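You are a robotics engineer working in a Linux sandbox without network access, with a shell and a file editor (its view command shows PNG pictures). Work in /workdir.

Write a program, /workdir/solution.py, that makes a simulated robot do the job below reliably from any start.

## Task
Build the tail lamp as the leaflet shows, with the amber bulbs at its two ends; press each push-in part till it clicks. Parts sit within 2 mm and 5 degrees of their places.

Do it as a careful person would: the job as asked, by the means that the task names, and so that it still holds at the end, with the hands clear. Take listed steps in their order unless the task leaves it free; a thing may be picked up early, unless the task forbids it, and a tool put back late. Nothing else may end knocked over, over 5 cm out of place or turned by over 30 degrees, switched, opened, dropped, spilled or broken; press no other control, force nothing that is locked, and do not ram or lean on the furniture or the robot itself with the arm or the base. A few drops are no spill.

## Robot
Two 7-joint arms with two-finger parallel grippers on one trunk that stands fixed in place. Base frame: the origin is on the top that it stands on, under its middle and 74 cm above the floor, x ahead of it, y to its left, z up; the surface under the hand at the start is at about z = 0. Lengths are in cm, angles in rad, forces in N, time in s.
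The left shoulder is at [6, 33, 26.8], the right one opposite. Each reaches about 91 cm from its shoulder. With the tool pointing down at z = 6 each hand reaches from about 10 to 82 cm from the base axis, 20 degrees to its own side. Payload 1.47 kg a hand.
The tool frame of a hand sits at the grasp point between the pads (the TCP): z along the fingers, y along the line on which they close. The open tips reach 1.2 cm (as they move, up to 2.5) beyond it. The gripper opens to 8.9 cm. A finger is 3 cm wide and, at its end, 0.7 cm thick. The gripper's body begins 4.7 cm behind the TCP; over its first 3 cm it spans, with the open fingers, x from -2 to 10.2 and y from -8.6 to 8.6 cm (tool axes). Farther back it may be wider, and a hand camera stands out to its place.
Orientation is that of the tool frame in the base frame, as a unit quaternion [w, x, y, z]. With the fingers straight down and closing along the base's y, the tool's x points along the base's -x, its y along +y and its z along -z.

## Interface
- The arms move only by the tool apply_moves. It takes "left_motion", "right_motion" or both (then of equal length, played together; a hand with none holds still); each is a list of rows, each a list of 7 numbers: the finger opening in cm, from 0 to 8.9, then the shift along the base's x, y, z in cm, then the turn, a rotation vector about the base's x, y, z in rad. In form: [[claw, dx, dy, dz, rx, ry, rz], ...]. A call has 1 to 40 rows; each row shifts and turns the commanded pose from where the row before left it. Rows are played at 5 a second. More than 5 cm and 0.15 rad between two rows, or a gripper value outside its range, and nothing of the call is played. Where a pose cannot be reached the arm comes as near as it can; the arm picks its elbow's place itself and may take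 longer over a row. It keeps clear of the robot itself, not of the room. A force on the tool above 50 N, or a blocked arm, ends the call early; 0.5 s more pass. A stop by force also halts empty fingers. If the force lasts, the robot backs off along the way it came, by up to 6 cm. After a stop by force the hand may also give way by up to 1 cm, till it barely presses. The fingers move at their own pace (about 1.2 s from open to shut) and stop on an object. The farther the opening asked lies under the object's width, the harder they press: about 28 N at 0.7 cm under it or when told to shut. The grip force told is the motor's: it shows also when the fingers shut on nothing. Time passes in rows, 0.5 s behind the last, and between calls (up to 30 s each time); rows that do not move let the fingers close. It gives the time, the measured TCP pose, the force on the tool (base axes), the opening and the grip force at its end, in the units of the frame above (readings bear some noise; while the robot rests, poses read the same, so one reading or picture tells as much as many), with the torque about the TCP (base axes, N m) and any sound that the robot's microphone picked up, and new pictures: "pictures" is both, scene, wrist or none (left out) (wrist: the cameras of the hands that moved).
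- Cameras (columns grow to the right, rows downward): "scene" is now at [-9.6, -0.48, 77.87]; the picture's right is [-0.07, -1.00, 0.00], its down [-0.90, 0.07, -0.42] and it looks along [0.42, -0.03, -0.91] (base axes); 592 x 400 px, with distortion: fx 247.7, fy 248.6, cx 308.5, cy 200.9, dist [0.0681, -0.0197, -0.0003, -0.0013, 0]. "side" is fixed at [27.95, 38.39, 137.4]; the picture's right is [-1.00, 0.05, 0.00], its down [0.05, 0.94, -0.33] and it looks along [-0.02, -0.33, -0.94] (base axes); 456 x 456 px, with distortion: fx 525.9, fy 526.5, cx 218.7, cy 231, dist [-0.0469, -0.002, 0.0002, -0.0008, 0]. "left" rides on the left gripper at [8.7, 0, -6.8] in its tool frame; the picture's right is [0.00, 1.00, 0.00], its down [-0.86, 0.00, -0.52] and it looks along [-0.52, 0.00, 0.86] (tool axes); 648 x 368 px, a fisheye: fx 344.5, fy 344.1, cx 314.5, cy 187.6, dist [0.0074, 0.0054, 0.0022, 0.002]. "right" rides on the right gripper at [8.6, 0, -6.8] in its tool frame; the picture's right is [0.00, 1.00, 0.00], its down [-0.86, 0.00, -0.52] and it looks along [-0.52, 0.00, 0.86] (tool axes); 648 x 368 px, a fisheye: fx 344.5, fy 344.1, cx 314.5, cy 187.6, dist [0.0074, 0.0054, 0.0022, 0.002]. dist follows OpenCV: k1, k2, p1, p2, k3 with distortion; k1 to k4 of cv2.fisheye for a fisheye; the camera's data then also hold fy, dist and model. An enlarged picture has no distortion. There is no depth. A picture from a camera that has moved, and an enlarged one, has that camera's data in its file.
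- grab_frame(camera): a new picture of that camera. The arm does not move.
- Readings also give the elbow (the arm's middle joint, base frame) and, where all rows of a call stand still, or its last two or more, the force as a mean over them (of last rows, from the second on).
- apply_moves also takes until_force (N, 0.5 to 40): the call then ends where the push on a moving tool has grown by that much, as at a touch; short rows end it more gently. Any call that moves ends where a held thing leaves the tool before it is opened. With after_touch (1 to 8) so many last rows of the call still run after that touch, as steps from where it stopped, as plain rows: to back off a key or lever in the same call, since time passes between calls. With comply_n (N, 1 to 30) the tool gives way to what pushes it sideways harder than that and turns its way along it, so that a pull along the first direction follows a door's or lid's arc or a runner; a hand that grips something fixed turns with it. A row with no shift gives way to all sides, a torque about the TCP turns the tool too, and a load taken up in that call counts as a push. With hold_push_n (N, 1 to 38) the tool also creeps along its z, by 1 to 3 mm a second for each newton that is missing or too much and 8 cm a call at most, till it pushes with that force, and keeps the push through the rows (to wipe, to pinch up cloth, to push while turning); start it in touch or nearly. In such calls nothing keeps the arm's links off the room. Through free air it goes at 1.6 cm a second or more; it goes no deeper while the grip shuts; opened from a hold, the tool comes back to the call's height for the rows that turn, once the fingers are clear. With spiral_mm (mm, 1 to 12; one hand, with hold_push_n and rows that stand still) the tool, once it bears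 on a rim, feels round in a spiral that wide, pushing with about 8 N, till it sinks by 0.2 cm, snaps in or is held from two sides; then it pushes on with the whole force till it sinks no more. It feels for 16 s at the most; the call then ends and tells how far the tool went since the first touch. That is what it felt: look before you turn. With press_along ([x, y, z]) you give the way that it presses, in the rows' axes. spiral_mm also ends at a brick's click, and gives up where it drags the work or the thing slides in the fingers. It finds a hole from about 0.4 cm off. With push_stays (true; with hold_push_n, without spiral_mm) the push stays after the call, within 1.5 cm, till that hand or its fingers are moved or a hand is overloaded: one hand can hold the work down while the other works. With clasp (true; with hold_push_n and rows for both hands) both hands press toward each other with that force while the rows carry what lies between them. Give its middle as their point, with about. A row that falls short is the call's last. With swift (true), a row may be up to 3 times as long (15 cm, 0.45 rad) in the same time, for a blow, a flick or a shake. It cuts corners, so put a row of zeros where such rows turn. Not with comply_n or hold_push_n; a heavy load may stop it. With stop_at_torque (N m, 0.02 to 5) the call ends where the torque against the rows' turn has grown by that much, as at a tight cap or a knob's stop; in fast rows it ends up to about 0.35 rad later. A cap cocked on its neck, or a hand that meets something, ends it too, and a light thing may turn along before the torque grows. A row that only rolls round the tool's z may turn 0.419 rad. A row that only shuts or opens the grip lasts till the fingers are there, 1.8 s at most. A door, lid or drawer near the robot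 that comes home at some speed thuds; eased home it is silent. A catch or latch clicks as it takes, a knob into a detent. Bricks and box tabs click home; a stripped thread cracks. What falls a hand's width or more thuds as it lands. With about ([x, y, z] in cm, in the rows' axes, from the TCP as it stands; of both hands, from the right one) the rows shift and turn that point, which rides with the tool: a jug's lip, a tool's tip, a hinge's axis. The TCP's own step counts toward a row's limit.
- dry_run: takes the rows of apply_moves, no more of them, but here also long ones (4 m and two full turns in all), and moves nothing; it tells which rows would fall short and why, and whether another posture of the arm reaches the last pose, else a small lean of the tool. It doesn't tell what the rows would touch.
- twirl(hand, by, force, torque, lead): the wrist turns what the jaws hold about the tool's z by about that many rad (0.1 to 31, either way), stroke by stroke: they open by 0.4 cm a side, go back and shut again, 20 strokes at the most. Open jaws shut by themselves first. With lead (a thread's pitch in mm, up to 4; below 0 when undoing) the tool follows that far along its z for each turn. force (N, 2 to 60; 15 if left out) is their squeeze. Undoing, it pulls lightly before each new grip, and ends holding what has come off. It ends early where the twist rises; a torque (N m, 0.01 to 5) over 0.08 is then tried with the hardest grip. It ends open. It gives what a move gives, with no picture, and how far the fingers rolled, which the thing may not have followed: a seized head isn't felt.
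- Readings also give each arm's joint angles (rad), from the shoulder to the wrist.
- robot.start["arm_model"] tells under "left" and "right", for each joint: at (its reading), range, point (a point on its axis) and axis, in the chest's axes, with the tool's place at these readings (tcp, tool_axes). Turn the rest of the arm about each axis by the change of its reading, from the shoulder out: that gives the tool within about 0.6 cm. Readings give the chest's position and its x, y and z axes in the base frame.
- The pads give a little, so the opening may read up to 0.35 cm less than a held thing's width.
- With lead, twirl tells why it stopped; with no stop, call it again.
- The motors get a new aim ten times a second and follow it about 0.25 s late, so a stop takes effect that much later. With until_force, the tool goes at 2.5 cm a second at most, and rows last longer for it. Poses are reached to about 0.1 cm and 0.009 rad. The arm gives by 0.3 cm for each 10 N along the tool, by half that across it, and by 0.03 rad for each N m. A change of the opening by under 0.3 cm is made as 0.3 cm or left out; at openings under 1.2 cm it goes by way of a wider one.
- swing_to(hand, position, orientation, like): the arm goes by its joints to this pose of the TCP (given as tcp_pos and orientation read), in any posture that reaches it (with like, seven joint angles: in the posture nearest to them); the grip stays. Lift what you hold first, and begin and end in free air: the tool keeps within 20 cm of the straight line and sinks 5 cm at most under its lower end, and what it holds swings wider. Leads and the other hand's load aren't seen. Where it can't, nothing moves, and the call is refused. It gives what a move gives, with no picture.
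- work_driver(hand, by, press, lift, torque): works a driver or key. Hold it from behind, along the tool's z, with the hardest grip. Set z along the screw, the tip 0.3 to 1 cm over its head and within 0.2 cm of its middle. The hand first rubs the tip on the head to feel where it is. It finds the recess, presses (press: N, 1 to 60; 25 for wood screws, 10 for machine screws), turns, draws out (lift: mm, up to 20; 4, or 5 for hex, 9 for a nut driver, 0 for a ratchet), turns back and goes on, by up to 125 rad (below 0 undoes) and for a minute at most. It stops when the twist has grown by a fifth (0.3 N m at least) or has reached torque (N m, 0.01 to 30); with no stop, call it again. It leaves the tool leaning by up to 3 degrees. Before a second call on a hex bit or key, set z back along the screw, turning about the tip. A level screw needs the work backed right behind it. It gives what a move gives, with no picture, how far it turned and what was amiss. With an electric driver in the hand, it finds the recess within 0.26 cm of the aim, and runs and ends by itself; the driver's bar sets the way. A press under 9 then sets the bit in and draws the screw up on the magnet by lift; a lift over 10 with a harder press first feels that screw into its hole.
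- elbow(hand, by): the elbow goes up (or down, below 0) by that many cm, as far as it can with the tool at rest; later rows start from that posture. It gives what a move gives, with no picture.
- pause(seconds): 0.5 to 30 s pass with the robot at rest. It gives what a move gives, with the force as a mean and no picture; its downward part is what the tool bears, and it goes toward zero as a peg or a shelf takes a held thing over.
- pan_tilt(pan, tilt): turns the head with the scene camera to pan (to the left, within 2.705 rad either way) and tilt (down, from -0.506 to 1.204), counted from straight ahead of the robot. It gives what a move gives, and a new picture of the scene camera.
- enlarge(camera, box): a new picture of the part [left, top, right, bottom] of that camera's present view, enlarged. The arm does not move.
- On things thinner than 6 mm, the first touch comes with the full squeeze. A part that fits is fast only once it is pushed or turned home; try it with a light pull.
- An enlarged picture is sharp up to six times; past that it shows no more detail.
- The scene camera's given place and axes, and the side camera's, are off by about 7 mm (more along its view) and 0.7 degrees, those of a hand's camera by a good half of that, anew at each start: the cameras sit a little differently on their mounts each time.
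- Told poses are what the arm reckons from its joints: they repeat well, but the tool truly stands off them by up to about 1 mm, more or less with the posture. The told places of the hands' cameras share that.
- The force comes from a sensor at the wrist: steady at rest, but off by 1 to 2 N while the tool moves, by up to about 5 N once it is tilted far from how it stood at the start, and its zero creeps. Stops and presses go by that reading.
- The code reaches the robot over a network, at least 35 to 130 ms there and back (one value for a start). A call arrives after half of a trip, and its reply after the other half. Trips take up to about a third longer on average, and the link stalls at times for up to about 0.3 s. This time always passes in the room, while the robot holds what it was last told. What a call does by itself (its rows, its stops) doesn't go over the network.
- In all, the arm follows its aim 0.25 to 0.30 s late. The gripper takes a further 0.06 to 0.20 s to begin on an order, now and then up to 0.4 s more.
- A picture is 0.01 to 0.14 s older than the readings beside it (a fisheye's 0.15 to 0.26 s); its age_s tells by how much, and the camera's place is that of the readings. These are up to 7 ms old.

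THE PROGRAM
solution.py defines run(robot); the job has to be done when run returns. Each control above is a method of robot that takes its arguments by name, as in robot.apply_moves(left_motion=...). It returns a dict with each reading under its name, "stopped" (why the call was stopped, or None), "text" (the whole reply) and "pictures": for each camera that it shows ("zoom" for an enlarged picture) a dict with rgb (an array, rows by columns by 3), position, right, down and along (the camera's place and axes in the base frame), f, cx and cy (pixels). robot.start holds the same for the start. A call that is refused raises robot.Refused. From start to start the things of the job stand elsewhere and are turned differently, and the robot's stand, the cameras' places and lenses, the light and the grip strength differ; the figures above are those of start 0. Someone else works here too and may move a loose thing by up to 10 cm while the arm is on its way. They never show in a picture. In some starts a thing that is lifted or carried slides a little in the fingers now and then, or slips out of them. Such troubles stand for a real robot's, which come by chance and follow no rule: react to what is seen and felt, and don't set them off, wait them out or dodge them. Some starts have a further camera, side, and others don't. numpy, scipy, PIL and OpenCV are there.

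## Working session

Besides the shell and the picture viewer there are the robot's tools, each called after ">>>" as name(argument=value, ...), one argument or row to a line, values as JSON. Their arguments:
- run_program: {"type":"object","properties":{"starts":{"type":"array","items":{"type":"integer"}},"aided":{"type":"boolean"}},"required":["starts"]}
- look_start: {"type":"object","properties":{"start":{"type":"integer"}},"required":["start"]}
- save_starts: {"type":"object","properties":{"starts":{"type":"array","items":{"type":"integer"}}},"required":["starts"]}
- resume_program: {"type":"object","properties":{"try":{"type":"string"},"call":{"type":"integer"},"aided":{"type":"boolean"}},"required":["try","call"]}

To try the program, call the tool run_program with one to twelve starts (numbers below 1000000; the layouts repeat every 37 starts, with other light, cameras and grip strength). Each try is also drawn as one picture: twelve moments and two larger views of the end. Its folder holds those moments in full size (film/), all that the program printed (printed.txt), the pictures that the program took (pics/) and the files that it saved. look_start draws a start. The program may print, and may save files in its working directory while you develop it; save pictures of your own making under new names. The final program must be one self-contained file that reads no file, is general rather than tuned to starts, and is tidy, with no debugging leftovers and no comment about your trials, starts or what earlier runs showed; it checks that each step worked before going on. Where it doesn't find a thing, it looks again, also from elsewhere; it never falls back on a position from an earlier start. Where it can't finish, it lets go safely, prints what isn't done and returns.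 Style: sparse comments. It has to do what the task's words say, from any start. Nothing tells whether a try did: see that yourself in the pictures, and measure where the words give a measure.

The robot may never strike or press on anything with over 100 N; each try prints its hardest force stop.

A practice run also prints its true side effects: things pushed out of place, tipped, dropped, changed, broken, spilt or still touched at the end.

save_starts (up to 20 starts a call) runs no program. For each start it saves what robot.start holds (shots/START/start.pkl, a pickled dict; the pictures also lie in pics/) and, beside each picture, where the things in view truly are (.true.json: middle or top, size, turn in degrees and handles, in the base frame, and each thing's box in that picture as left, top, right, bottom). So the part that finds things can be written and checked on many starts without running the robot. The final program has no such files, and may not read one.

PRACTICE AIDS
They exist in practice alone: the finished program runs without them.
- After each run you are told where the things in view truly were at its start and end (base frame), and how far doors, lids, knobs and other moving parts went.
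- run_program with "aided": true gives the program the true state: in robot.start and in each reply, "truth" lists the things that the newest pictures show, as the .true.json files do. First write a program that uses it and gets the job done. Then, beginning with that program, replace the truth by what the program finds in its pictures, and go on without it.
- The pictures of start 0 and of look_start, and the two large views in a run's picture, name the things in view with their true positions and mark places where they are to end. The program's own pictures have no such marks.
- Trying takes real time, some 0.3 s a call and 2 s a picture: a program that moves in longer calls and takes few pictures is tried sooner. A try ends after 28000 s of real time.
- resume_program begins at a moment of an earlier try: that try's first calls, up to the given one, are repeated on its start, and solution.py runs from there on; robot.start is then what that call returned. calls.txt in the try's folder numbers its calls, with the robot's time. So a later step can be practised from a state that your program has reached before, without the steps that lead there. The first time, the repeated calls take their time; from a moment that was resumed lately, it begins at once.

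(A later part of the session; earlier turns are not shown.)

```bash
cd /workdir && cat src/f_plan.py
```

```text
# ---------------------------------------------------------------- heights over the table, and grasps that keep clear of them

STEP, CORNER, CELLS = 0.15, np.array([0.0, -69.0]), (900, 500)
PLAN = np.stack(np.meshgrid(np.arange(CELLS[1]), np.arange(CELLS[0])), -1) * STEP + CORNER


def cell_of(points):
    return (np.asarray(points)[..., :2] - CORNER) / STEP


def patch_of(low, high):
    (i0, j0), (i1, j1) = np.clip([cell_of(low), cell_of(high) + 2], 0, CELLS[::-1]).astype(int)
    return np.s_[j0:j1, i0:i1], PLAN[j0:j1, i0:i1]


def widened(heights, by):
    return cv2.dilate(heights, cv2.getStructuringElement(cv2.MORPH_ELLIPSE, (2 * round(by / STEP) + 1,) * 2))


def carve(relief, views, middle, half):
    """Enters the trays and their wooden holders: what no view sees past."""
    patch, flat = patch_of(middle[:2] - half, middle[:2] + half)
    heights, viewers, below = 0, 0, None
    for z, top in ((0.75, TRAY_TOP), (1.5, 1.8), (1.9, 2.1), (2.6, 2.9)):
        solid, count = np.ones(flat.shape[:2]), 0
        for view in views:
            pixels = view.project(np.dstack([flat, np.full(flat.shape[:2], z)]))
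            image = 1 - view.map(green) if top == TRAY_TOP else np.maximum(view.map(wood), ramp(view.map(light), 4.0, 3.7))
            seen = view.sees(pixels)
            solid, count = np.minimum(solid, np.where(seen, sample(image, pixels), 1)), count + seen
        solid = cv2.morphologyEx(((solid > 0.5) & (count > 1)).astype(np.uint8), cv2.MORPH_OPEN, np.ones((3, 3)))
        if z > 2:  # The holders are flat-topped, so one that tapers here ends lower down.
            labels = cv2.connectedComponents(below)[1]
            solid *= (np.bincount(labels.ravel(), solid.ravel()) > 0.62 * np.bincount(labels.ravel()))[labels]
        heights, viewers, below = np.maximum(heights, top * solid), count if top == TRAY_TOP else viewers, solid
    relief[patch] = np.where(viewers > 2, heights, np.maximum(relief[patch], heights))


def stamp(heights, things):
    for shape, T in things:
        for solid in shape.solids:
            corners, planes = move(T, solid.corners), solid.planes @ inv(T)
            patch, flat = patch_of(corners.min(0), corners.max(0))
            up = planes[:, 2] > -1e-3
            levels = -(flat @ planes[:, :2].T + planes[:, 3]) / np.where(up, np.maximum(planes[:, 2], 1e-3), planes[:, 2])
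            top, bottom = levels[..., up].min(-1), levels[..., ~up].max(-1)
            heights[patch] = np.maximum(heights[patch], np.where(top >= bottom, top, 0))
    return heights


@cache
def finger_points(opening):
    edge = [(0.4, 0), (1.1, 0), (1.45, 0.15), (1.6, 0.5), (1.6, 1.2), (1.6, 2), (1.6, 3)]
    points = [(x, y, back) for x, back in edge for y in (0, 0.7)] + [(0.8, 1.25, back) for back in (0.7, 1.5, 2.4)]
    points += [(1.9, 0.3, 3.1), (1.9, 1.3, 3.1), (1.9, 2.2, 3.1), (0.5, 2.2, 3.1), (1.9, 3, 4.2), (0.5, 3, 4.2)]
    return np.array([(sx * x, sy * (opening / 2 + y), fingertip(opening) - back)
                     for x, y, back in points for sx in (-1, 1) for sy in (-1, 1)])


PALM = BALLS[LINK == 3]
PALM = (PALM[:, None, 1:4] + PALM[:, None, 5:] * unit(np.mgrid[-1:2, -1:2, -1:2].reshape(3, -1).T)).reshape(-1, 3)


def way_out(tools):
    """The steepest way up along the pads."""
    up, across = uphill(tools[..., :3, 3]), tools[..., :3, 1]
    return unit(up - across * (up * across).sum(-1, keepdims=True))


def gap_of_hand(tools, opening):
    fingers = [(0, s * (opening / 2 + out), fingertip(opening) - back, 1.0)
               for s in (-1, 1) for out, back in ((-0.2, 0.9), (0.05, 1.9))]
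    hand = np.vstack([fingers, GUARD[GUARD[:, 0] == 3, 1:]])
    return gap_to_robot(placed(tools, hand[:, :3]), hand[:, 3]).min(1)


def placed(tools, points):
    return points @ tools[:, :3, :3].transpose(0, 2, 1) + tools[:, None, :3, 3]


class Terrain:
    def __init__(self, heights):
        self.heights = heights
        self.near, self.wide, self.far = (widened(heights, by) for by in (0.15, 0.45, 1.2))

    def cost(self, tools, *openings):
        """For each tool pose and the way to it: nothing where the hand is well clear, infinite where it touches."""
        flat, cost = tools.reshape(-1, 4, 4), np.full(tools.shape[:-2], np.inf)
        left = np.flatnonzero((flat[:, 2, 2] < -0.33) & (np.abs(flat[:, 2, 1]) < 0.65))
        fingers = np.vstack([finger_points(opening) for opening in openings])
        ends = fingers[fingers[:, 2] > fingers[:, 2].max() - 0.6]
        for points, heights, need in ((ends[::3], self.near, 0.14), (fingers, self.near, 0.14), (PALM, self.far, 0.5)):
            left = left[self.gap(flat[left], points, heights) > need]
        for back in (0, 1.2, 2.6):
            backed = poses(flat[left, :3, :3], flat[left, :3, 3] + back * way_out(flat[left]))
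            left = left[(self.gap(backed, ends, self.near) > 0.14) & (gap_of_hand(backed, max(openings)) > 0)]
        cost.flat[left] = (0.5 * ramp(self.gap(flat[left], fingers, self.wide), 0.35, 0) + 1.5 * flat[left, 2, 1] ** 2
                           + 3 * ramp(gap_of_hand(flat[left], max(openings)), 0.35, 0))
        return cost

    @staticmethod
    def gap(tools, points, heights):
        places = placed(tools, points)
        return (places[..., 2] - sample(heights, cell_of(places))).min(1)

    def space(self, room, level=0.1):
        """For each cell, how far the table is free all round it above that level."""
        x, y = np.moveaxis(PLAN, -1, 0)
        bare = (self.heights < level) & (x > 1) & (x < room.back - 3) & (y > room.right + 3) & (y < room.left - 2)
        return cv2.distanceTransform(bare.astype(np.uint8), cv2.DIST_L2, 5) * STEP

    def spots(self, room, side, near, need, count):
        """Middles of open stretches of the table that this arm reaches well."""
        space = self.space(room)
        radius = norm(PLAN - SHOULDER[side][:2])
        liking = np.minimum(space, need + 2) - 0.06 * norm(PLAN - near[:2]) - 0.4 * np.maximum(np.abs(radius - 40) - 14, 0)
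        liking -= 3 * np.maximum(need - space, 0) + 0.3 * np.maximum(np.abs(PLAN[..., 0] - 36) - 12, 0)
        found = []
        for _ in range(count):
            k = np.unravel_index(liking.argmax(), liking.shape)
            found.append(np.r_[PLAN[k], 0])
            liking[norm(PLAN - PLAN[k]) < 7] = -np.inf
        return found


def poses(R, position=(0, 0, 0)):
    T = np.zeros(R.shape[:-2] + (4, 4))
    T[..., :3, :3], T[..., :3, 3], T[..., 3, 3] = R, position, 1
    return T


def about_z(n, start=0.0):
    return poses(spin(2, start + np.arange(n) * TAU / n))


def depth_in_pad(points, tip):
    corner = np.stack([np.abs(points[..., 0]) - 1.0, points[..., 2] - tip + 0.5], -1)
    return 0.5 - norm(np.maximum(corner, 0)) - np.minimum(corner.max(-1), 0)


def hold_depth(part, opening):
    """How far the pads reach over the part that they hold."""
    kind = part.kind
    half = np.zeros(2) if kind.round else kind.half
    body = np.array(list(product(*np.linspace(np.r_[-half, kind.low], np.r_[half, kind.top], 9).T)))
    return depth_in_pad(move(part.pose, body), fingertip(opening)).max()


def grasps(part, pitches, makeshift):
    """For each pair of faces: their turns about the part's axis, their distance, and tool poses on them, the firmest first.

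    A makeshift grasp takes a lying part between its ends, and one that stands on its head by the head."""
    kind, headlong = part.kind, tilt(part.pose) > 2.6
    by_stem, endwise = kind.stem and headlong and not makeshift, makeshift and not headlong
    half, low, top = kind.stem if by_stem else (kind.half, kind.low, kind.top)
    if kind.round:
        turns = about_z(24, np.arctan2(part.pose[2, 1], part.pose[2, 0]))
        faces = [(turns, 2 * half[0], pose(Z * (low + top) / 2), 0.0, (top - low) / 2)]
    else:
        faces = [(about_z(2, k * TAU / 4), 2 * half[1 - k], pose(Z * (low + top) / 2), half[k], (top - low) / 2)
                 for k in (0, 1) if half[1 - k] < 3.8]
    if endwise:
        faces = [(turns, kind.height, pose(Z * kind.height / 2, turn(X * s * TAU / 4)), kind.end, kind.end) for s in (-1, 1)]
        pitches = np.array([-0.5, 0, 0.5]) + TAU / 4
    for turns, width, middle, across, long in faces:
        depths = (0.3, 0.4, 0.5, 0.6, 0.72, 0.85, 1.0, 1.15, 1.3, 1.5) if kind.round else (1.0, 1.4, 1.8, 2.2, 2.8, 3.4)
        depths = [depth for depth in depths if by_stem or depth >= kind.bite]
        pitch, depth, aside = (a.ravel() for a in np.meshgrid(pitches, depths, np.arange(-1.6, 1.7, 0.2)))
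        tip, R = fingertip(width), DOWN @ spin(1, pitch)
        beyond = depth - long * np.abs(np.cos(pitch)) - across * np.abs(np.sin(pitch))
        origin = -np.einsum("nij,nj->ni", R, np.c_[aside, 0 * aside, tip - beyond])
        face = np.array([(x, 0, z) for x in np.unique(np.linspace(-across, across, 15)) for z in np.linspace(-long, long, 15)])
        firm = ramp(depth_in_pad((face - origin[:, None]) @ R, tip), 0, 0.3).mean(1) * 2 * long * max(across, 1)
        if by_stem or part.sheathed:  # Under the fingers is the head, or a holder that the head hides.
            bar = Z * (long if by_stem else -long - 0.06) + np.outer(np.linspace(-1, 1, 15), 1.1 * X)
            firm *= depth_in_pad((bar - origin[:, None]) @ R, tip).max(1) < 0
        cost = 0.6 / (firm + 0.1) + 0.25 * aside ** 2 + 1.5 * np.minimum(wrap(pitch - kind.pitch) ** 2, 1) * (not endwise)
        order = np.argsort(cost)
        order = order[firm[order] > 0.12 + 0.18 * endwise]
        yield turns, width, middle @ poses(R[order], origin[order]), cost[order]


def resting(kind, spot, slope):
    """Poses in which the part lies on the spot at that slope, its y level."""
    found = []
    for R in [turn(Y * s) for s in {slope, -slope}]:
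        corners = (kind.shape.corners - kind.shape.middle) @ R.T
        found.append(pose(spot - Z * corners[:, 2].min()) @ about_z(12) @ pose(-R @ kind.shape.middle, R))
    return np.concatenate(found)


class Planner:
    """Chooses tool poses for one arm that are clear of the terrain and within its reach."""

    def __init__(self, arm, terrain, margin=0.6):
        self.arm, self.terrain, self.margin, self.known = arm, terrain, margin, {}

    def reach(self, T):
        key = (*np.round(T[:3, 3]), *np.round(T[:3, :3].ravel(), 2))
            errors = [difference(T, other) for other in self.arm.shunned]
            shunned = sum(np.exp(-(norm(e[:3]) / 2.5) ** 2 - (norm(e[3:]) / 0.5) ** 2) for e in errors)
            over = self.arm.above(shifted(T, 2.5 * way_out(T)), 1.0)
            self.known[key] = 0.08 * self.arm.posture(over, T, margin=self.margin)[1] + 1.5 * shunned

    def taking(self, tools, width):
        key = hash(tools.tobytes())
            lean = np.arccos(np.clip(-tools[..., 2, 2], -1, 1))
            self.known[key] = self.terrain.cost(tools, width, width + 0.7) + 0.8 * lean ** 2

    def place(self, tools, width, extra=0.0):
        """The cost and the number of the best of these tool poses, or None."""
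        costs, best = self.terrain.cost(tools, width, width + 0.6) + extra, (np.inf, None)
        for k in np.argsort(costs):
            if costs[k] >= best[0]:
                break
            best = min(best, (costs[k] + self.reach(tools[k]), k), key=lambda b: b[0])
        return best if np.isfinite(best[0]) else None

    def carry(self, part, ends, pitches, keyed=False, makeshift=False):
        """A grasp that serves where the part lies and at one of the ends: its cost, the tool on the part, the width, the end."""
        plans = []
        for turns, width, styles, costs in grasps(part, pitches, makeshift):
            goals = ends @ turns if keyed else ends
            for first in range(0, len(styles), 60):
                chunk = styles[first:first + 60]
                picks = (part.pose @ turns)[:, None] @ chunk
                taking = self.taking(picks, width)
                usable = np.flatnonzero(np.isfinite(taking).any(0))
                if not len(usable):
                    continue
                puts = goals[:, None] @ chunk[usable]
                putting = self.terrain.cost(puts, width, width + 0.6)
                total = taking[:, usable, None].transpose(1, 0, 2) + putting.T[:, None] + costs[first + usable, None, None]
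                if keyed:
                    total[:, np.subtract.outer(*[np.arange(len(turns))] * 2) % (len(turns) // 2) > 0] = np.inf
                plan, finite = (np.inf,), np.argwhere(np.isfinite(total))
                for s, a, b in finite[np.argsort(total[np.isfinite(total)])]:
                    if total[s, a, b] + 0.2 >= plan[0]:
                        break
                    cost = total[s, a, b] + self.reach(picks[a, usable[s]])
                    if cost < plan[0] and cost + self.reach(puts[b, s]) < plan[0]:
                        plan = (cost + self.reach(puts[b, s]), turns[a] @ chunk[usable[s]], width, goals[b] @ inv(turns[a]))
                if len(plan) > 1:
                    plans.append(plan)
                if plans and min(p[0] for p in plans) < costs[min(first + 60, len(costs) - 1)] + 1.2:
                    break
        return min(plans, key=lambda p: p[0], default=None)

    def direct(self, part, seat):
        """A grasp with which the part goes straight to its seat: all the way in if that can be, else far enough to be let go."""
        kind, plans = part.kind, []
        ends = seat if kind.marks else seat @ about_z(24)
        slant = min(kind.slant + 10 * max(part.tries - 3, 0), 50)
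        for short, penalty in ((-0.2, 0), (0.25 * kind.depth, 0.6)):
            plan = self.carry(part, pose(Z * short) @ ends, np.radians(np.arange(-slant, slant + 1, 10)), bool(kind.marks))
            if plan:
                plans.append((plan[0] + penalty, *plan[1:]))
        return min(plans, key=lambda p: p[0], default=None)

    def escapes(self, part):
        """The steps by which a part can slide toward the open, each with the room that it gains."""
        corners = move(part.pose, part.kind.shape.corners)
        space = np.minimum(self.terrain.space(self.arm.cell.room, corners[:, 2].min() + 0.35), 4)
        for way in ring(1, 0, n=24):
            path = np.outer(np.arange(0, 3.1, 0.25), way)
            places = corners + path[:, None]
            sunk = np.maximum(sample(self.terrain.heights, cell_of(places)) - places[..., 2] - 0.2, 0).mean(1)
            room = np.minimum(sample(space, cell_of(places)), gap_to_robot(places + 3 * Z, 0)).mean(1)
            gains = room - 20 * np.maximum.accumulate(sunk)
            k = 3 + gains[3:].argmax()
            if gains[k] > gains[0] - 0.1:
                yield path[k], gains[k] - gains[0] + self.arm.cell.random.uniform(0, 0.2)

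    def shove(self, part, terrain_with_part):
        """Where the shut fingers are set, beside a part or on it, and the step that takes it toward the open."""
        corners, choices = move(part.pose, part.kind.shape.corners), []
        crest = corners[corners[:, 2] > part.top - 0.04].mean(0)
        foot = np.r_[part.middle[:2], corners[:, 2].min() + 0.3]
        for step, gain in self.escapes(part):
            way = unit(step)
            for quarter, lean in product(about_z(4)[:, :3, :3], [0 * Z, *ring(0.35, 0, n=8), *ring(0.62, 0, n=8)]):
                R = turn(lean) @ quarter @ np.c_[way, np.cross(Z, way), Z] @ DOWN
                tips = finger_points(0) @ R.T
                lowest = np.r_[tips[tips[:, 2] < tips[:, 2].min() + 0.2, :2].mean(0), tips[:, 2].min()]
                choices.append((pose(crest - lowest, R), way * min(norm(step), 2), 0.8 + 2 * norm(lean) - 2 * gain, True))
                ahead = (foot + tips - lowest)[:, None] - corners[::3]
                meeting = (np.abs(ahead @ np.cross(Z, way)) < 0.45) & (ahead[..., 2] < 0)
                if meeting.any():
                    behind = foot - way * ((ahead[meeting] @ way).max() + 0.5)
                    choices.append((pose(behind - lowest, R), step + 0.6 * way, norm(lean) - 2 * gain, False))
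        if not choices:
            return None
        tools, pushes, costs, on_top = map(np.array, zip(*choices))
        costs += sum(self.terrain.cost(poses(tools[:, :3, :3], tools[:, :3, 3] + share * pushes), 0) for share in (0.3, 0.65, 1))
        plan = self.place(tools, 0, costs + np.where(on_top, 0, terrain_with_part.cost(tools, 0)) + 4)
        return plan and (plan[0], tools[plan[1]], pushes[plan[1]], on_top[plan[1]])

    def viewpoints(self, target, distance, count, aim=Z, slant=0.0):
        """Postures from which the hand's camera has the target in the direction aim, from as many sides as may be."""
        arm, choices = self.arm, []
        inward = unit(min((place - target for place in SHOULDER.values()), key=norm) * (1, 1, 0))
        for lean, bearing in ((0, 0), (0.3, 0), (-0.3, 0), (0.55, 0), (0.4, 1.3), (0.4, -1.3)):
            leaning = turn(turn(Z * bearing) @ np.cross(inward, Z) * lean)
            for R in about_z(12):
                camera = leaning @ R[:3, :3] @ DOWN @ turn(Y * -slant) @ CAMERA[:3, :3]
                way = camera @ aim
                if way[2] < -0.35:
                    T = pose(target - distance * way, camera) @ inv(CAMERA)
                    T = shifted(T, way / way[2] * (arm.above(T, 0.4)[2, 3] - T[2, 3]))
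                    sight = target - np.outer(np.linspace(2, 14, 25), way)
                    blind = (sample(self.terrain.heights, cell_of(sight)) > sight[:, 2]).any()
                    choices.append([T, way, 0.3 * abs(lean) + 0.4 * blind, None])
        enough = 1.9 * np.arcsin(np.sin(0.54 + slant) * np.sin(np.pi / max(count, 3)))
        chosen = []
        while choices and len(chosen) < count:
            apart = [min([enough] + [np.arccos(min(c[1] @ d[1], 1)) for d in chosen]) - c[2] for c in choices]
            turned = [0 if chosen else 0.05 * norm(rotvec(c[0][:3, :3] @ arm.tool[:3, :3].T)) for c in choices]
            choice = choices.pop(int(np.argmax(np.subtract(apart, turned))))
            if choice[3] is not None:
                chosen.append(choice)
                continue
            choice[3], cost = arm.posture(choice[0], margin=0.5)
            if choice[3] is not None and arm.gaps(choice[3], True).min() > 0.2:
                choice[2] += 0.03 * cost
                choices.append(choice)
        return sorted((c[3] for c in chosen), key=lambda q: q[6] * -np.sign(arm.joints[6]))
```

```bash
cd /workdir && cat src/d_find.py src/d_parts.py
```

```text
# ---------------------------------------------------------------- finding parts

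TRAY_TOP = 0.9


def attitudes(kind):
    """Turns that sample every way in which the kind can lie."""
    found = []
    for slope in np.radians((0, 20, 40, 60, 76, 90, 110, 135, 160, 180) if kind.round else (0, 14, 35, 62, 90)):
        n = max(1, int((20 if kind.round else 18) * np.sin(slope) ** 0.7))
        for bearing in np.arange(n) * TAU / n:
            lean = turn(slope * np.array([np.cos(bearing), np.sin(bearing), 0]))
            yaws = [0] if kind.round else np.arange(12) * TAU / 24
            found += [lean @ turn(Z * yaw) for yaw in yaws]
    return np.array(found)


def blobs(views, kind, middle, half, count, top=4.4):
    """Places at which the views agree on a patch of the kind's colour and size."""
    size = min(kind.half.mean(), 2.5)
    step, found = max(0.2, size / 5), []
    for z in np.arange(0.5 * size, top, max(0.5, size / 2)):
        shown = []
        for view in views:
            plans = [plan_of(view, view.map(cue), middle, half, z, step) for _, cue in kind.colours]
            grid, _, seen = plans[0]
            plan, weight = np.max([p[1] for p in plans], axis=0) * seen, seen.astype(np.float32)
            inner, outer = (blur(plan, s * size / step) / (blur(weight, s * size / step) + 0.02) for s in (0.45, 1.3))
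            shown.append(np.where(seen, np.sqrt(np.maximum(inner - outer, 0)), np.nan))
        score = (np.nansum(shown, 0) / (np.isfinite(shown).sum(0) + 0.7)).astype(np.float32)
        peaks = (score >= cv2.dilate(score, np.ones((5, 5)))) & (score > 0.1)
        found += zip(score[peaks], map(tuple, grid[peaks]))
    places = []
    for _, place in sorted(found, reverse=True):
        if len(places) < count and all(norm(np.subtract(place, p) * (1, 1, 0.4)) > 1.1 * size + 0.3 for p in places):
            places.append(place)
    return np.array(places).reshape(-1, 3)


def band(images):
    n = images.shape[-1]
    fine, wide = (np.exp(-0.5 * (np.subtract.outer(np.arange(n), np.arange(n)) / s) ** 2, dtype=np.float32) for s in (0.9, 3.0))
    fine, wide = fine / fine.sum(1, keepdims=True), wide / wide.sum(1, keepdims=True)
    return fine @ images @ fine.T - wide @ images @ wide.T


def likeness(view, kind, turns, place, offsets):
    """How well the view's colours match the kind, for each turn of it and each offset of its middle from place."""
    size, slack, fill = 40, 10, 13
    zoom = fill / kind.shape.radius / view.scale(place)
    origin = view.project(place)
    ticks = (np.arange(size + 2 * slack) - (size - 1) / 2 - slack) / zoom
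    pixels = origin + np.stack(np.meshgrid(ticks, ticks), -1)
    seen = view.sees(pixels).astype(np.float32)
    share = seen[20:-20, 20:-20].mean()
    if share < 0.5:
        return 0, 0
    match, energy = 0, 1e-6
    for shape, cue in kind.colours:
        patch = sample(blur(view.map(cue), 0.4 / zoom) if zoom < 0.7 else view.map(cue), pixels)
        patch = band(np.where(seen > 0, patch, np.median(patch[seen > 0]))) * seen
        masks = np.zeros((len(turns), size, size), np.uint8)
        spots = [place + np.einsum("nij,kj->nki", turns, s.corners - kind.shape.middle) for s in shape.solids]
        clouds = [(view.project(p) - origin) * zoom * 0.97 + (size - 1) / 2 for p in spots]
        far = np.argsort([-norm(p.mean(1) - view.eye) for p in spots], axis=0)
        for n, mask in enumerate(masks):
            for k in far[:, n]:
                paint(mask, [clouds[k][n]], int(shape.solids[k].drawn))
        masks = band(masks.astype(np.float32)).reshape(len(turns), -1)
        windows = np.lib.stride_tricks.sliding_window_view(patch, (size, size)).reshape(-1, size * size)
        match, energy = match + masks @ windows.T, energy + (masks ** 2).sum(1)
    i, j = np.round((view.project(place + offsets) - origin) * zoom).astype(int).clip(-slack, slack).T + slack
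    return (match / np.sqrt(energy * np.median(energy))[:, None])[:, j * (2 * slack + 1) + i], share


def guesses(views, kind, place, count):
    """The likeliest poses of a part of this kind near that place."""
    turns, r = attitudes(kind), kind.shape.radius
    steps = np.linspace(-0.54, 0.54, 13) * r
    offsets = np.stack(np.meshgrid(steps, steps, steps[::2] * 1.3), -1).reshape(-1, 3)
    found = [likeness(view, kind, turns, place, offsets) for view in views]
    if sum(share for _, share in found) < min(1.5, 0.7 * len(views)):
        return []
    score = sum(np.tanh(1.3 * s) for s, _ in found) / (sum(share for _, share in found) + 0.3)
    bottom = (turns[:, 2] @ (kind.shape.corners - kind.shape.middle).T).min(1)[:, None] + place[2] + offsets[:, 2]
    score = score * ramp(bottom, -0.5 - 0.2 * r, -0.2) * (1 + 0.02 * turns[:, 2, 2:])
    chosen = []
    for n in np.argsort(-score.max(1)):
        if all(turns[n, :, 2] @ T[:3, 2] < 0.85 for _, T in chosen):
            chosen.append((score[n].max(), pose(place + offsets[score[n].argmax()] - turns[n] @ kind.shape.middle, turns[n])))
            if len(chosen) == count:
                break
    return [(s, T) for s, T in chosen if s > 0.75 * chosen[0][0]]


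def coarseness(views, T):
    """The width of a pixel at the part, in cm."""
    return 1 / np.mean([view.scale(T[:3, 3]) for view in views])


def settle(views, kind, T, rough=True):
    """Fits a part to the views, and tells how well its outline shows there."""
    r, pixel = kind.shape.radius, coarseness(views, T)
    twist = 1e-4 if kind.round else 0.2
    if rough:
        reaches = [share * r + 2 * pixel for share in (0.14, 0.08, 0.04)]
        T = fit(views, kind.colours, T, (0.3 * r,) * 3 + (0.25, 0.25, twist), reaches)
    reaches = (0.06 + 1.5 * pixel, 0.03 + 1.5 * pixel)
    T = fit(views, kind.looks, T, (0.2, 0.2, 0.2, 0.1, 0.1, twist / 2), reaches, swell=kind.swell)
    sunk = ramp(move(T, kind.shape.corners)[:, 2].min(), -0.7, -0.3)
    return Part(kind, T, sunk * agreement(views, kind.looks, T, 0.04 + pixel))


def best_twin(views, part):
    """Of the poses with one outline, takes the one at which the ribs, the wedge or the blades show."""
    kind, within = part.kind, 0.02 + coarseness(views, part.pose)
    poses = [part.pose @ twin for twin in kind.twins]
    if not kind.round:
        poses = [fit(views, kind.colours, T, (0.2, 0.2, 0.2, 0.03, 0.03, 0.03), (0.3, 0.15)) for T in poses]
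        poses = [fit(views, kind.colours + kind.marks, T, (0.1, 0.1, 0.1, 0.02, 0.02, 0.02), (0.15, 0.1)) for T in poses]
    scores = np.array([sum(agreement(views, [mark], T, within) for mark in kind.marks) for T in poses])
    if kind.round:
        scores = np.convolve(np.r_[scores[-1], scores, scores[0]], (0.25, 0.5, 0.25), "valid")
    else:
        scores += [0.04 * T[2, 2] for T in poses]
    part.pose = poses[scores.argmax()]
    if not kind.round:
        part.pose = fit(views, kind.looks, part.pose, (0.2, 0.2, 0.2, 0.05, 0.05, 0.05), (0.3, 0.2, 0.1, 0.06), swell=kind.swell)
    return scores.max()


def laid_flat(part):
    """The poses in which a box rests on the tray, on each of its faces, with its most level edge as it is."""
    shape, edge = part.kind.shape, part.pose[:3, np.abs(part.pose[2, :3]).argmin()]
    for axes in permutations(range(3)):
        R = turn(Z * np.arctan2(edge[1], edge[0])) @ np.eye(3)[:, axes]
        R[:, 0] *= np.linalg.det(R)
        yield pose(np.r_[(part.middle - R @ shape.middle)[:2], TRAY_TOP - (shape.corners @ R[2]).min()], R)


def find(views, kind, places, known, hints=()):
    """Parts of this kind at these places that are none of the known ones, the clearest first."""
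    starts = [g for place in places for g in guesses(views, kind, place, 3)]
    best = max([s for s, _ in starts], default=0)
    fits = [(np.sqrt(s), settle(views, kind, T)) for s, T in starts + [(0.95 * best, T) for T in hints]
            if s > max(0.4 * best, 0.08) and not any(Part(kind, T).overlaps(other) for other in known)]
    found = []
    for weight, part in sorted(fits, key=lambda f: -f[0] * f[1].score):
        if any(part.overlaps(other) for other in known + found):
            continue
        if not kind.round and part.score > 0.25:
            part = max([part] + [settle(views, kind, T) for T in laid_flat(part)], key=lambda p: p.score)
        found.append(Part(kind, part.pose, weight * part.score))
    return sorted(found, key=lambda p: -p.score)


def fit_marks(view, tool, part, thorough):
    """Fits a held round part together with its wedge or blades, which show how it is turned and whether it leans."""
    kind, starts = part.kind, []
    about = part.pose @ pose(Z * (kind.low + kind.top) / 2, turn(Z * Part(kind, inv(tool) @ part.pose).yaw))
    if thorough:
        leans = [about @ pose(R=turn(X * lean)) @ inv(about) @ part.pose for lean in (-0.06, 0, 0.06)]
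        starts = [T @ twin for T in leans for twin in kind.twins[::2]]
        starts.sort(key=lambda T: -agreement([view], kind.marks, T, 0.07))
    spread, reaches = (0.04, 0.03, 0.04, 0.05, 0.02, 0.15), (0.12, 0.08, 0.05, 0.03)
    fits = [fit([view], kind.looks + kind.marks, T, spread, reaches, about, 0.01, 0.01) for T in [part.pose] + starts[:8]]
    scores = [sum(agreement([view], [mark], T, 0.03) for mark in kind.marks) for T in fits]
    return fits[np.argmax(scores)] if max(scores) > 0.3 else part.pose


def find_held(view, arm, thorough):
    """Fits the part that an arm holds; it can only have slid along the pads or turned between them.

    Unless thorough, the part is kept as it is where the view does not speak against that."""
    tool, part, kind = arm.tool, arm.part, arm.part.kind
    waist = move(part.pose, Z * (kind.low + kind.top) / 2)
    about = tool @ pose(np.clip(waist, (-1.2, 0, -1), (1.2, 0, fingertip(arm.span) - 0.3)))

    def attempt(step, spread, reaches):
        """The pose fitted from a start that far off, how well it shows, and how likely that makes it."""
        T = nudged(about, np.array(step, float)) @ inv(about) @ tool @ part.pose
        if len(reaches) > 3:
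            T = fit([view], kind.colours, T, spread, reaches, about, 0.02, 0.03)
        T = fit([view], kind.looks, T, spread, reaches[-3:], about, 0.02, 0.03)
        score, moved = agreement([view], kind.looks, T, 0.06), inv(about) @ T @ inv(tool @ part.pose) @ about
        return T, score, score - 0.5 * abs(moved[0, 3]) - 0.15 * abs(rotvec(moved[:3, :3])[1])

    still, slid = (0.06, 0.05, 0.08, 0.01, 0.05 if kind.round else 0.02, 0.01), (0.1, 0.05, 0.5, 0.01, 0.15, 0.01)
    T, score, _ = attempt(REST, still, (0.2, 0.1, 0.07))
    others = [attempt(REST, slid, (0.6, 0.35, 0.2, 0.1, 0.07))]
    if score < max(0.8 * part.score, 0.56):
        starts = [(x, z, 0) for x in (-0.35, 0, 0.35) for z in (-0.4, 0, 0.4, 0.8, 1.2, 1.6)]
        starts += [(0, z, pitch) for z in (0, 0.6) for pitch in (-0.35, 0.35, -0.8, 0.8)]
        others += [attempt((x, 0, z, 0, pitch, 0), slid, (0.4, 0.25, 0.12, 0.07)) for x, z, pitch in starts]
    better = max(others, key=lambda found: found[2])
    slipped = better[2] > score + 0.13
    found = Part(kind, *better[:2]) if slipped else Part(kind, T, score)
    if kind.round and kind.marks:
        T = fit_marks(view, tool, found, thorough)
        found.pose, slipped = T, slipped or abs(heading(inv(found.pose) @ T)) > 0.04
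    if not thorough and not slipped:
        return part
    found.pose = inv(tool) @ found.pose
    return found


# ---------------------------------------------------------------- the parts (origin: the middle of the foot; z up when fitted)

class Kind:
    """One sort of part.

    colours, marks: shapes, each with the cue that it shows; the first find the part, the second tell its twins apart
    twins, flips: poses with the same outline, and poses upside down that look much like it
    body: what the fingers take: half sizes along x and y (one radius if round), bottom and top
    stem, end: the same for one that stands on its head; the half size of the ends of one that may be taken between them
    entry: the height of the foot where it meets the mouth of its seat
    rests: the slopes at which it may be put down
    pitch, slant: the best lean of the fingers to its axis, and the greatest (in degrees) with which it is fitted
    bite, force: the least depth of a grasp, and the push that it takes to click"""

    def __init__(self, name, side, shape, colours, body, seats, entry, marks=(), twins=(), rests=(0,),
                 squeeze=0.8, pitch=0.0, slant=50, force=30, stem=None, end=None, flips=(), bite=0.3):
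        self.name, self.side, self.shape, self.colours, self.marks, self.twins = name, side, shape, colours, list(marks), twins
        self.half, self.low, self.top = np.resize(body[:-2], 2), body[-2], body[-1]
        self.round, self.stem, self.end, self.flips, self.bite = len(body) == 3, stem, end, flips, bite
        self.seats, self.depth = [pose(seat) for seat in seats], entry - seats[0][2]
        self.rests, self.squeeze, self.pitch, self.slant, self.force = rests, squeeze, pitch, slant, force
        self.height = shape.corners[:, 2].max()
        self.looks = colours + [(shape, None)]
        self.swell = 0.012 / self.half.min()


def spins(n):
    return [pose(R=turn(Z * yaw)) for yaw in np.arange(n) * TAU / 2 / n]


def cup_kind():
    bowl, rim = lathe((1.5, 0), (2.4, 0.9), (2.4, 1.8)), lathe((2.4, 1.77), (2.4, 1.8))
    shape = Shape([bowl], [ring(2.4, 1.8), ring(2.27, 1.8), ring(1.27, 0.3)], clear=1)
    return Kind("reflector cup", "left", shape, [(Shape([bowl]), grey), (Shape([rim], hidden=[bowl - 0.05 * Z]), grey)],
                (2.4, 0.9, 1.8), [(x, 0, FLOOR) for x in SOCKETS], 3.8, rests=(0, 0.7, 1.25, 1.7))


def bulb_kind(name, cue, wedge, r, top, filament, seats, entry):
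    neck = wedge[2]
    dome = [(r * np.cos(a), top - r * (1 - np.sin(a))) for a in np.linspace(0, 1.5, 7)]
    bulb, base = lathe((0.81 * r, neck), (r, neck + 0.43 * r), *dome, n=32), block(*wedge[:2], 0, neck, r=0.04)
    (x0, z0), (x1, z1), (_, z2) = filament
    thread = wire([(x0, 0, z0), (x1, 0, z1), (0, 0, z2), (-x1, 0, z1), (-x0, 0, z0)], 0.021)
    stub = lathe((wedge[0] * 0.7, 0), (wedge[0] * 0.7, neck), n=12)
    colours = [(Shape([bulb, stub] if cue is glass else [bulb]), cue)]
    marks = [(Shape([base], [oblong(*wedge, r=0.04)], clear=1), None), (Shape(thread, clear=4), shade)]
    return Kind(name, "left", Shape([bulb], hidden=[base], clear=2), colours, (r, neck + 0.43 * r, top - 0.87 * r),
                seats, entry, marks, spins(36), (0, TAU / 4), slant=10, force=21, end=0.25, flips=[pose(Z * (neck + top), DOWN)])


def lens_kind(name, cue, hx, hy, top, ribs, seats):
    r = 0.27
    box = np.vstack([oblong(hx, hy, 0, r=0.5)] + [oblong(hx - inset, hy - inset, top - r + r * np.sin(a), r=0.5 - inset)
                                                  for a in np.linspace(0, TAU / 4, 4) for inset in [r - r * np.cos(a)]])
    bars = [block(0.15, hy - 0.55, top - 0.4, top - 0.3, x) for x in (np.arange(ribs) - (ribs - 1) / 2) * 0.6]
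    size, middle = np.array([hx, hy, top / 2]), pose((0, 0, top / 2))
    turns = [R for R in Rotation.create_group("O").as_matrix() if np.abs(np.abs(R) @ size - size).max() < 0.35]
    twins = [middle @ pose(R=R) @ inv(middle) for R in turns if R[:, 0].sum() > 0]
    return Kind(name, "right", Shape([box]), [(Shape([box]), cue)], (hx, hy, 0.2, top - 0.4), seats, RIM,
                [(Shape(bars, clear=ribs), light)], twins, rests=(0, TAU / 4))


def reflector_kind():
    pin, disc = lathe((0.3, 0), (0.35, 0.1), (0.35, 1.0), n=16), lathe((1.59, 1.0), (1.59, 1.77))
    face = lathe((1.5, 1.77), (1.5, 1.81), (0.7, 1.94))
    colours = [(Shape([face], hidden=[disc, pin]), red), (Shape([disc, pin], hidden=[face]), black)]
    return Kind("round reflector", "right", Shape([disc, face, pin]), colours, (1.59, 1.0, 1.77),
                [(s * PIN_X, LEDGE_Y, 1.8) for s in (-1, 1)], FLOOR, rests=(0.65, 1.25, 1.7))


def stud_kind(name, cue, stem, neck, head, top, bore, bevel, foot, entry, **handling):
    solids = [lathe((head - bevel, neck), (head, neck + bevel), (head, top - bevel), (head - bevel, top), n=32),
              lathe((stem - 0.06, 0), (stem, 0.08), (stem, neck), n=24)]
    shape = Shape(solids, [ring(head - bevel, top), ring(bore, top - bevel / 2), ring(bore, 0)])
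    return Kind(name, "left", shape, [(Shape(solids), cue)], (head, neck + bevel, top - bevel),
                [(s * TAB_X, 0, foot) for s in (-1, 1)], entry, stem=([stem], 0.05, neck - 0.12), end=0.8 * stem, **handling)


def relay_kind():
    base, can = lathe((1.43, 1.02), (1.43, 1.52)), lathe((1.385, 1.52), (1.385, 4.07), (1.235, 4.22))
    blades = [block(0.05, 0.3, 0, 1.02, x) for x in (-0.6, 0.6)]
    colours = [(Shape([can], hidden=[base]), blue), (Shape([base], hidden=[can]), black)]
    return Kind("relay", "right", Shape([can, base], [ring(1.235, 4.22), ring(1.43, 1.02)], blades), colours, (1.39, 1.52, 4.07),
                [(0, RELAY_Y, 2.38)], 3.29, [(Shape(blades, hidden=[base, can]), brass)], spins(36), (0, TAU / 4),
                pitch=-0.55, slant=30)


LARGE = ((0.66, 0.2, 0.9), 0.98, 3.8, ((0.19, 0.9), (0.39, 2.48), (0, 2.62)))
SMALL = ((0.41, 0.11, 0.7), 0.56, 2.5, ((0.11, 0.7), (0.22, 1.68), (0, 1.78)))
CUP, REFLECTOR, RELAY = cup_kind(), reflector_kind(), relay_kind()
AMBER = bulb_kind("amber bulb", amber, *LARGE, [(x, 0, 2.9) for x in SOCKETS[::3]], 3.8)
CLEAR = bulb_kind("clear bulb", glass, *LARGE, [(x, 0, 2.9) for x in SOCKETS[1:3]], 3.8)
SMALL_BULB = bulb_kind("small bulb", glass, *SMALL, [(0, LEDGE_Y, 2.9)], 3.6)
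INDICATOR = lens_kind("indicator lens", grey, 2.9, 2.9, 4.5, 8, [(x, 0, 2.85) for x in SOCKETS[::3]])
RED_LENS = lens_kind("red lens", red, 5.7, 2.9, 4.5, 17, [(0, 0, 2.85)])
SMALL_LENS = lens_kind("small lens", grey, 2.1, 1.3, 3.2, 5, [(0, LEDGE_Y, 2.85)])
GROMMET = stud_kind("grommet", black, 0.66, 0.93, 1.1, 1.85, 0.43, 0.13, 1.45, TAB_TOP,
                    rests=(0, 1.17, 1.75), squeeze=0.45, bite=0.5)
COLLAR = stud_kind("steel collar", zinc, 0.4, 1.7, 0.8, 2.21, 0.28, 0.02, 1.6, 3.3, rests=(0, 1.33, 1.85))
COLLAR_STEM = Shape([COLLAR.shape.solids[1].corners], hidden=[COLLAR.shape.solids[0].corners])
BULBS = (AMBER, CLEAR, SMALL_BULB)
LEAFLET_ORDER = (CUP, *BULBS, INDICATOR, RED_LENS, SMALL_LENS, REFLECTOR, GROMMET, COLLAR, RELAY)
PLAINEST_FIRST = (RED_LENS, RELAY, AMBER, CUP, REFLECTOR, COLLAR, GROMMET, INDICATOR, SMALL_LENS, CLEAR, SMALL_BULB)


class Part:
    def __init__(self, kind, T, score=1.0):
        self.kind, self.pose, self.score = kind, T, score
        self.tries, self.earlier, self.pressed, self.sheathed = 0, [], False, False

    @property
    def middle(self):
        return move(self.pose, self.kind.shape.middle)

    @property
    def top(self):
        return (self.kind.shape.corners @ self.pose[2, :3]).max() + self.pose[2, 3]

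    @property
    def yaw(self):
        """Of a held part: the turn about its axis that brings the fingers' line onto y."""
        return np.arctan2(self.pose[1, 0], self.pose[1, 1])

    @property
    def thing(self):
        return self.kind.shape, self.pose

    def overlaps(self, other):
        return any(s.depth(move(inv(a.pose), b.middle[None]))[0] > -0.6 * min(b.kind.half.min(), 1.0)
                   for a, b in ((self, other), (other, self)) for s in a.kind.shape.solids)
```

```bash
cd /workdir && cat src/g_cell.py
```

```text
# ---------------------------------------------------------------- looking

ZONES = {"left": np.array([33.0, 31, 1]), "right": np.array([33.0, -29, 1])}
ELSEWHERE = [np.array([x, y, 1.0]) for y in (0, 16, -16, 44, -42) for x in (22, 46)]


def spread(side, stands, target):
    """How far apart the directions lie from which the hand's camera sees the target in these postures."""
    if len(stands) < 2:
        return 0
    origins, axes = links(side, np.array(stands))
    ways = unit(origins[:, 3] + axes[:, 3] @ CAMERA[:3, 3] - target)
    return np.linalg.svd(ways - ways.mean(0))[1][:2].sum() / 2


class Cell:
    """The robot, and what it knows of the table."""

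    def __init__(self, robot):
        self.robot, self.state = robot, robot.start
        self.room, self.random = Room(), np.random.default_rng(0)
        self.arms = {side: Arm(self, side) for side in SHOULDER}
        self.housing, self.fixtures = pose(), []
        self.loose, self.fitted, self.phantoms, self.doubtful = [], [], [], []
        self.relief, self.fixed = np.zeros(CELLS, np.float32), np.zeros(CELLS, np.float32)
        self.dropped, self.sounds = {}, []

    def ask(self, name, **arguments):
        try:
            return getattr(self.robot, name)(**arguments)
        except self.robot.Refused as refused:
            raise Refusal(f"{name} was refused: {refused}") from None

    def call(self, name, **arguments):
        """Makes a call, keeps its readings, and checks that what was held is still held."""
        self.state = {**self.state, "heard": None, "stopped": None, **self.ask(name, **arguments)}
        self.sounds += re.findall("snap|click|pop", str(self.state["heard"]))
        for arm in self.arms.values():
            if arm.part and (arm.width < (arm.claw + arm.span) / 2 - 0.05 or not arm.squeezing):
                kind, arm.part = arm.part.kind, None
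                self.dropped[kind] = arm.tool[:3, 3] * (1, 1, 0) + Z
                raise Trouble(f"the {kind.name} slipped out", self.dropped[kind])
        return self.state

    @property
    def parts(self):
        return self.loose + [Part(p.kind, self.housing @ p.pose) for p in self.fitted]

    @property
    def floor(self):
        """The height over which the hands may travel."""
        return 0.7 + max([6.0] + [p.top for p in self.parts])

    def skyline(self, places, sizes):
        """The height of what stands under balls of these sizes."""
        heights = np.full(places.shape[:-1], 4.3)
        for part in self.parts:
            if part.top > 4:
                near = norm((places - part.middle)[..., :2]) < sizes + part.kind.shape.radius
                heights = np.maximum(heights, near * (part.top + 0.3))
        return heights

    def terrain(self, *without):
        things = [(HOUSING, self.housing)] + [p.thing for p in self.parts + self.doubtful if p not in without]
        return Terrain(stamp(np.maximum(self.relief, self.fixed), things))

    @staticmethod
    def use(arm):
        arm.other.park()
        return arm

    def picture(self, arm, target, radius):
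        lens = self.robot.start["pictures"][arm.side]
        seen = move(inv(arm.tool @ CAMERA @ arm.mount), target)
        size = np.array(lens["rgb"].shape[1::-1])
        half = np.clip(lens["f"] * radius / norm(seen), size[1] / 12, size[1] / 2)
        middle = np.array([lens["cx"], lens["cy"]]) + lens["f"] * np.arctan2(norm(seen[:2]), seen[2]) * unit(seen[:2])
        middle = np.clip(middle, half, size - half)
        picture = self.call("enlarge", camera=arm.side, box=np.r_[middle - half, middle + half].tolist())["pictures"]["zoom"]
        arm.offset = arm.offset + picture["position"] - (arm.tool @ CAMERA)[:3, 3]
        fingers = (finger_shape(arm.width), arm.tool)
        return View(picture, arm.mount, arm.white).without([fingers], 0.1 if arm.mount[0, 3] else 0.8).without(self.fixtures, 0.3)

    def arms_for(self, place, side="left"):
        """Both arms, the one on that side of the table first."""
        arm = self.arms[side if abs(place[1]) < 12 else "left" if place[1] > 0 else "right"]
        return arm, arm.other

    def look_round(self, arms, target, distance, count, radius, slant=0.0, without=()):
        """Pictures of a place from several sides, and which of these arms took them."""
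        terrain, options = self.terrain(*without), []
        for arm in arms:
            options.append((arm, Planner(arm, terrain).viewpoints(target, distance, count, slant=slant)))
            if spread(arm.side, options[-1][1], target) > 0.42:
                break
        arm, stands = max(options, key=lambda o: spread(o[0].side, o[1], target))
        self.use(arm).rise()
        if not arm.part:
            arm.grip(OPEN)
        views = []
        for q in stands:
            try:
                arm.swing(q)
            except NoWay:
                continue
            self.call("pause", seconds=0.5)
            views.append(self.picture(arm, target, radius))
        if len(views) < 2:
            raise Trouble("there is no good view of a place")
        return arm, views

    def get_bearings(self):
        """Finds the room and the housing from the head, then sets each hand's camera right against the housing."""
        for arm in sorted(self.arms.values(), key=lambda a: -a.tool[1, 3] * SHOULDER[a.side][1]):
            arm.park()
        lens = self.robot.start["pictures"]["scene"]
        middle = View(lens).project(np.array([36.0, 0, 0]))
        size = np.array(lens["rgb"].shape[1::-1])
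        boxes = (np.r_[0, 0, size], np.r_[middle - 0.22 * size, middle + 0.22 * size].clip(0, np.r_[size, size]))
        pictures = [self.call("enlarge", camera="scene", box=box.tolist())["pictures"]["zoom"] for box in boxes]
        whole, near = (View(picture, white=balance([View(pictures[1])])) for picture in pictures)
        measure_room(self.room, whole, near)
        rough = self.housing = spot_housing(near, (33, 0), (17, 17), np.arange(0, TAU, 0.04))
        if rough is None:
            raise Trouble("the housing is not in sight")
        for arm in (self.arms["right"], self.arms["left"]):
            arm.mount, arm.white = np.eye(4), np.zeros(3)
            _, views = self.look_round([arm], move(self.housing, 3 * Z), 29, 4, 99)
            found = calibrate(views, self.housing, arm.width)
            if found is None:
                raise Trouble("the housing is not where it was")
            arm.white, (arm.mount, self.housing) = balance(views), found
        dx, dy = self.housing[:2, 3] - rough[:2, 3]
        self.room.right, self.room.back = self.room.right + dy, self.room.back + dx
        self.room.leaflet = shifted(self.room.leaflet, (dx - 0.3, dy, 0))
        self.fixtures = fixtures(self.room)
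        stamp(self.fixed, self.fixtures)

    def missing(self, kind):
        held = [arm.part for arm in self.arms.values() if arm.part]
        return len(kind.seats) - sum(part.kind is kind for part in self.parts + held)

    def free_places(self, places, kind, known):
        room = self.room
        return [p for p in places if room.gap(p + Z, 0) > 0.5 and gap_to_robot(p, 0.2) > 0 and p[1] < room.left - 1
                and not any(o.kind is kind and norm(o.middle - p) < 1.5 for o in self.phantoms)
                and not any(s.depth(move(inv(o.pose), p[None]))[0] > -0.2 for o in known for s in o.kind.shape.solids)]

    def survey(self, middle, distance, kinds=LEAFLET_ORDER, over_housing=False):
        """Looks at a stretch of the table: forgets the parts that have gone from it, and finds those that are missing."""
        _, views = self.look_round(self.arms_for(middle), middle, distance, 4, 99)
        bare = [view.without([(HOUSING, self.housing)], 0.3) for view in views]
        for part in list(self.loose):
            in_sight = sum(view.sees(view.project(part.middle)) for view in bare) > 2
            if in_sight and settle(bare, part.kind, part.pose, False).score < 0.25:
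                self.loose.remove(part)
        half = 0.63 * distance
        for kind in PLAINEST_FIRST:
            n, seen, known = self.missing(kind), views if over_housing else bare, self.parts
            if n > 0 and kind in kinds:
                places = blobs(seen, kind, middle[:2], (half, half), n + 25, 9.0 if over_housing else 4.4)
                found = find(seen, kind, self.free_places(places, kind, known)[:n + 7], known)
                least = 0.2 + 0.05 * min(sum(part.kind is kind for part in self.phantoms), 3)
                self.loose += [part for part in found[:n] if part.score > least]
                self.doubtful += [part for part in found[n:] if part.score > 0.22 and not over_housing]
        self.doubtful = [part for part in self.doubtful if not any(part.overlaps(other) for other in self.parts)]
        carve(self.relief, [view.without([p.thing for p in self.parts], 0.1) for view in bare], middle, half)

    def search(self, kind):
        """Looks for a part that is missing, first where it was dropped or belongs."""
        first, wanted = self.dropped.pop(kind, ZONES[kind.side]), self.missing(kind)
        places = [(first, 30), (ZONES[kind.side], 40)] + [(p, 32) for p in sorted(ELSEWHERE, key=lambda p: norm(p - first))]
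        while self.missing(kind) >= max(wanted, 1):
            if not places:
                self.phantoms.clear()
                raise Trouble(f"a {kind.name} is not in sight")
            middle, distance = places.pop(0)
            self.survey(middle, distance, over_housing=norm(middle - self.housing[:3, 3]) < 26)

    def inspect(self, part):
        """Measures a part, and what stands round it, from close by."""
        kind, place = part.kind, part.middle
        radius, slant = kind.shape.radius + 4, 0.4 * (kind is RELAY)
        arm, views = self.look_round(self.arms_for(place, kind.side), place, 15 + radius, 3, radius, slant, [part])
        others = [p for p in self.parts if p is not part]
        found = find(views, kind, [place], [p for p in others if p.kind is kind or p in self.loose], [part.pose])
        if not found or found[0].score < 0.3:
            places = blobs(views, kind, place[:2], (5, 5), 3, place[2] + 2)
            found = sorted(found + find(views, kind, self.free_places(places, kind, others), others), key=lambda p: -p.score)
        if not found or found[0].score < 0.22:
            self.loose.remove(part)
            self.phantoms.append(part)
            raise Trouble(f"the {kind.name} is not where it was", place)
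        part.pose = found[0].pose
        if kind.marks:
            stances = [part] + [settle(views, kind, part.pose @ flip) for flip in kind.flips]
            part.pose = max(stances, key=lambda stance: best_twin(views, stance)).pose
        if kind is COLLAR:  # Its head is thin, so its height has to be exact.
            lowest = move(part.pose, kind.shape.corners)[:, 2].min()
            on_plate = (np.abs(move(inv(self.housing), place)[:2]) < PLATE[:2]).all()
            error = lowest - (lowest > 0.5) * (PLATE[2] if on_plate else TRAY_TOP)
            part.pose = shifted(part.pose, -Z * error * (abs(error) < 0.3))
            part.sheathed = tilt(part.pose) < 0.3 and agreement(views, [(COLLAR_STEM, None)], part.pose, 0.06) < 0.47
        for other in self.loose:
            if other is not part and norm(other.middle - part.middle) < radius:
                again = settle(views, other.kind, other.pose, False)
                other.pose = again.pose if again.score > 0.45 else other.pose
        self.doubtful = [p for p in self.doubtful if norm(p.middle - place) > radius + p.kind.shape.radius
                         or not p.overlaps(part) and settle(views, p.kind, p.pose, False).score > 0.4]
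        things = [(HOUSING, self.housing)] + [p.thing for p in self.parts]
        carve(self.relief, [view.without(things, 0.08) for view in views], part.middle, radius)
        return arm, views

    def refind_housing(self, arm):
        _, views = self.look_round([arm], move(self.housing, 2 * Z), 36, 3, 99)
        if arm.part:
            views = [view.without([(arm.part.kind.shape, view.told @ inv(CAMERA) @ arm.part.pose)], 0.3) for view in views]
        starts = [self.housing] + [spot_plate(view, self.housing)[1] for view in views]
        T, score = max((refit_housing(views, T, 3 * Z) for T in starts), key=lambda f: f[1])
        if score < 0.2:
            raise Trouble("the housing is not in sight")
        self.housing = flat_on_table(T)
```

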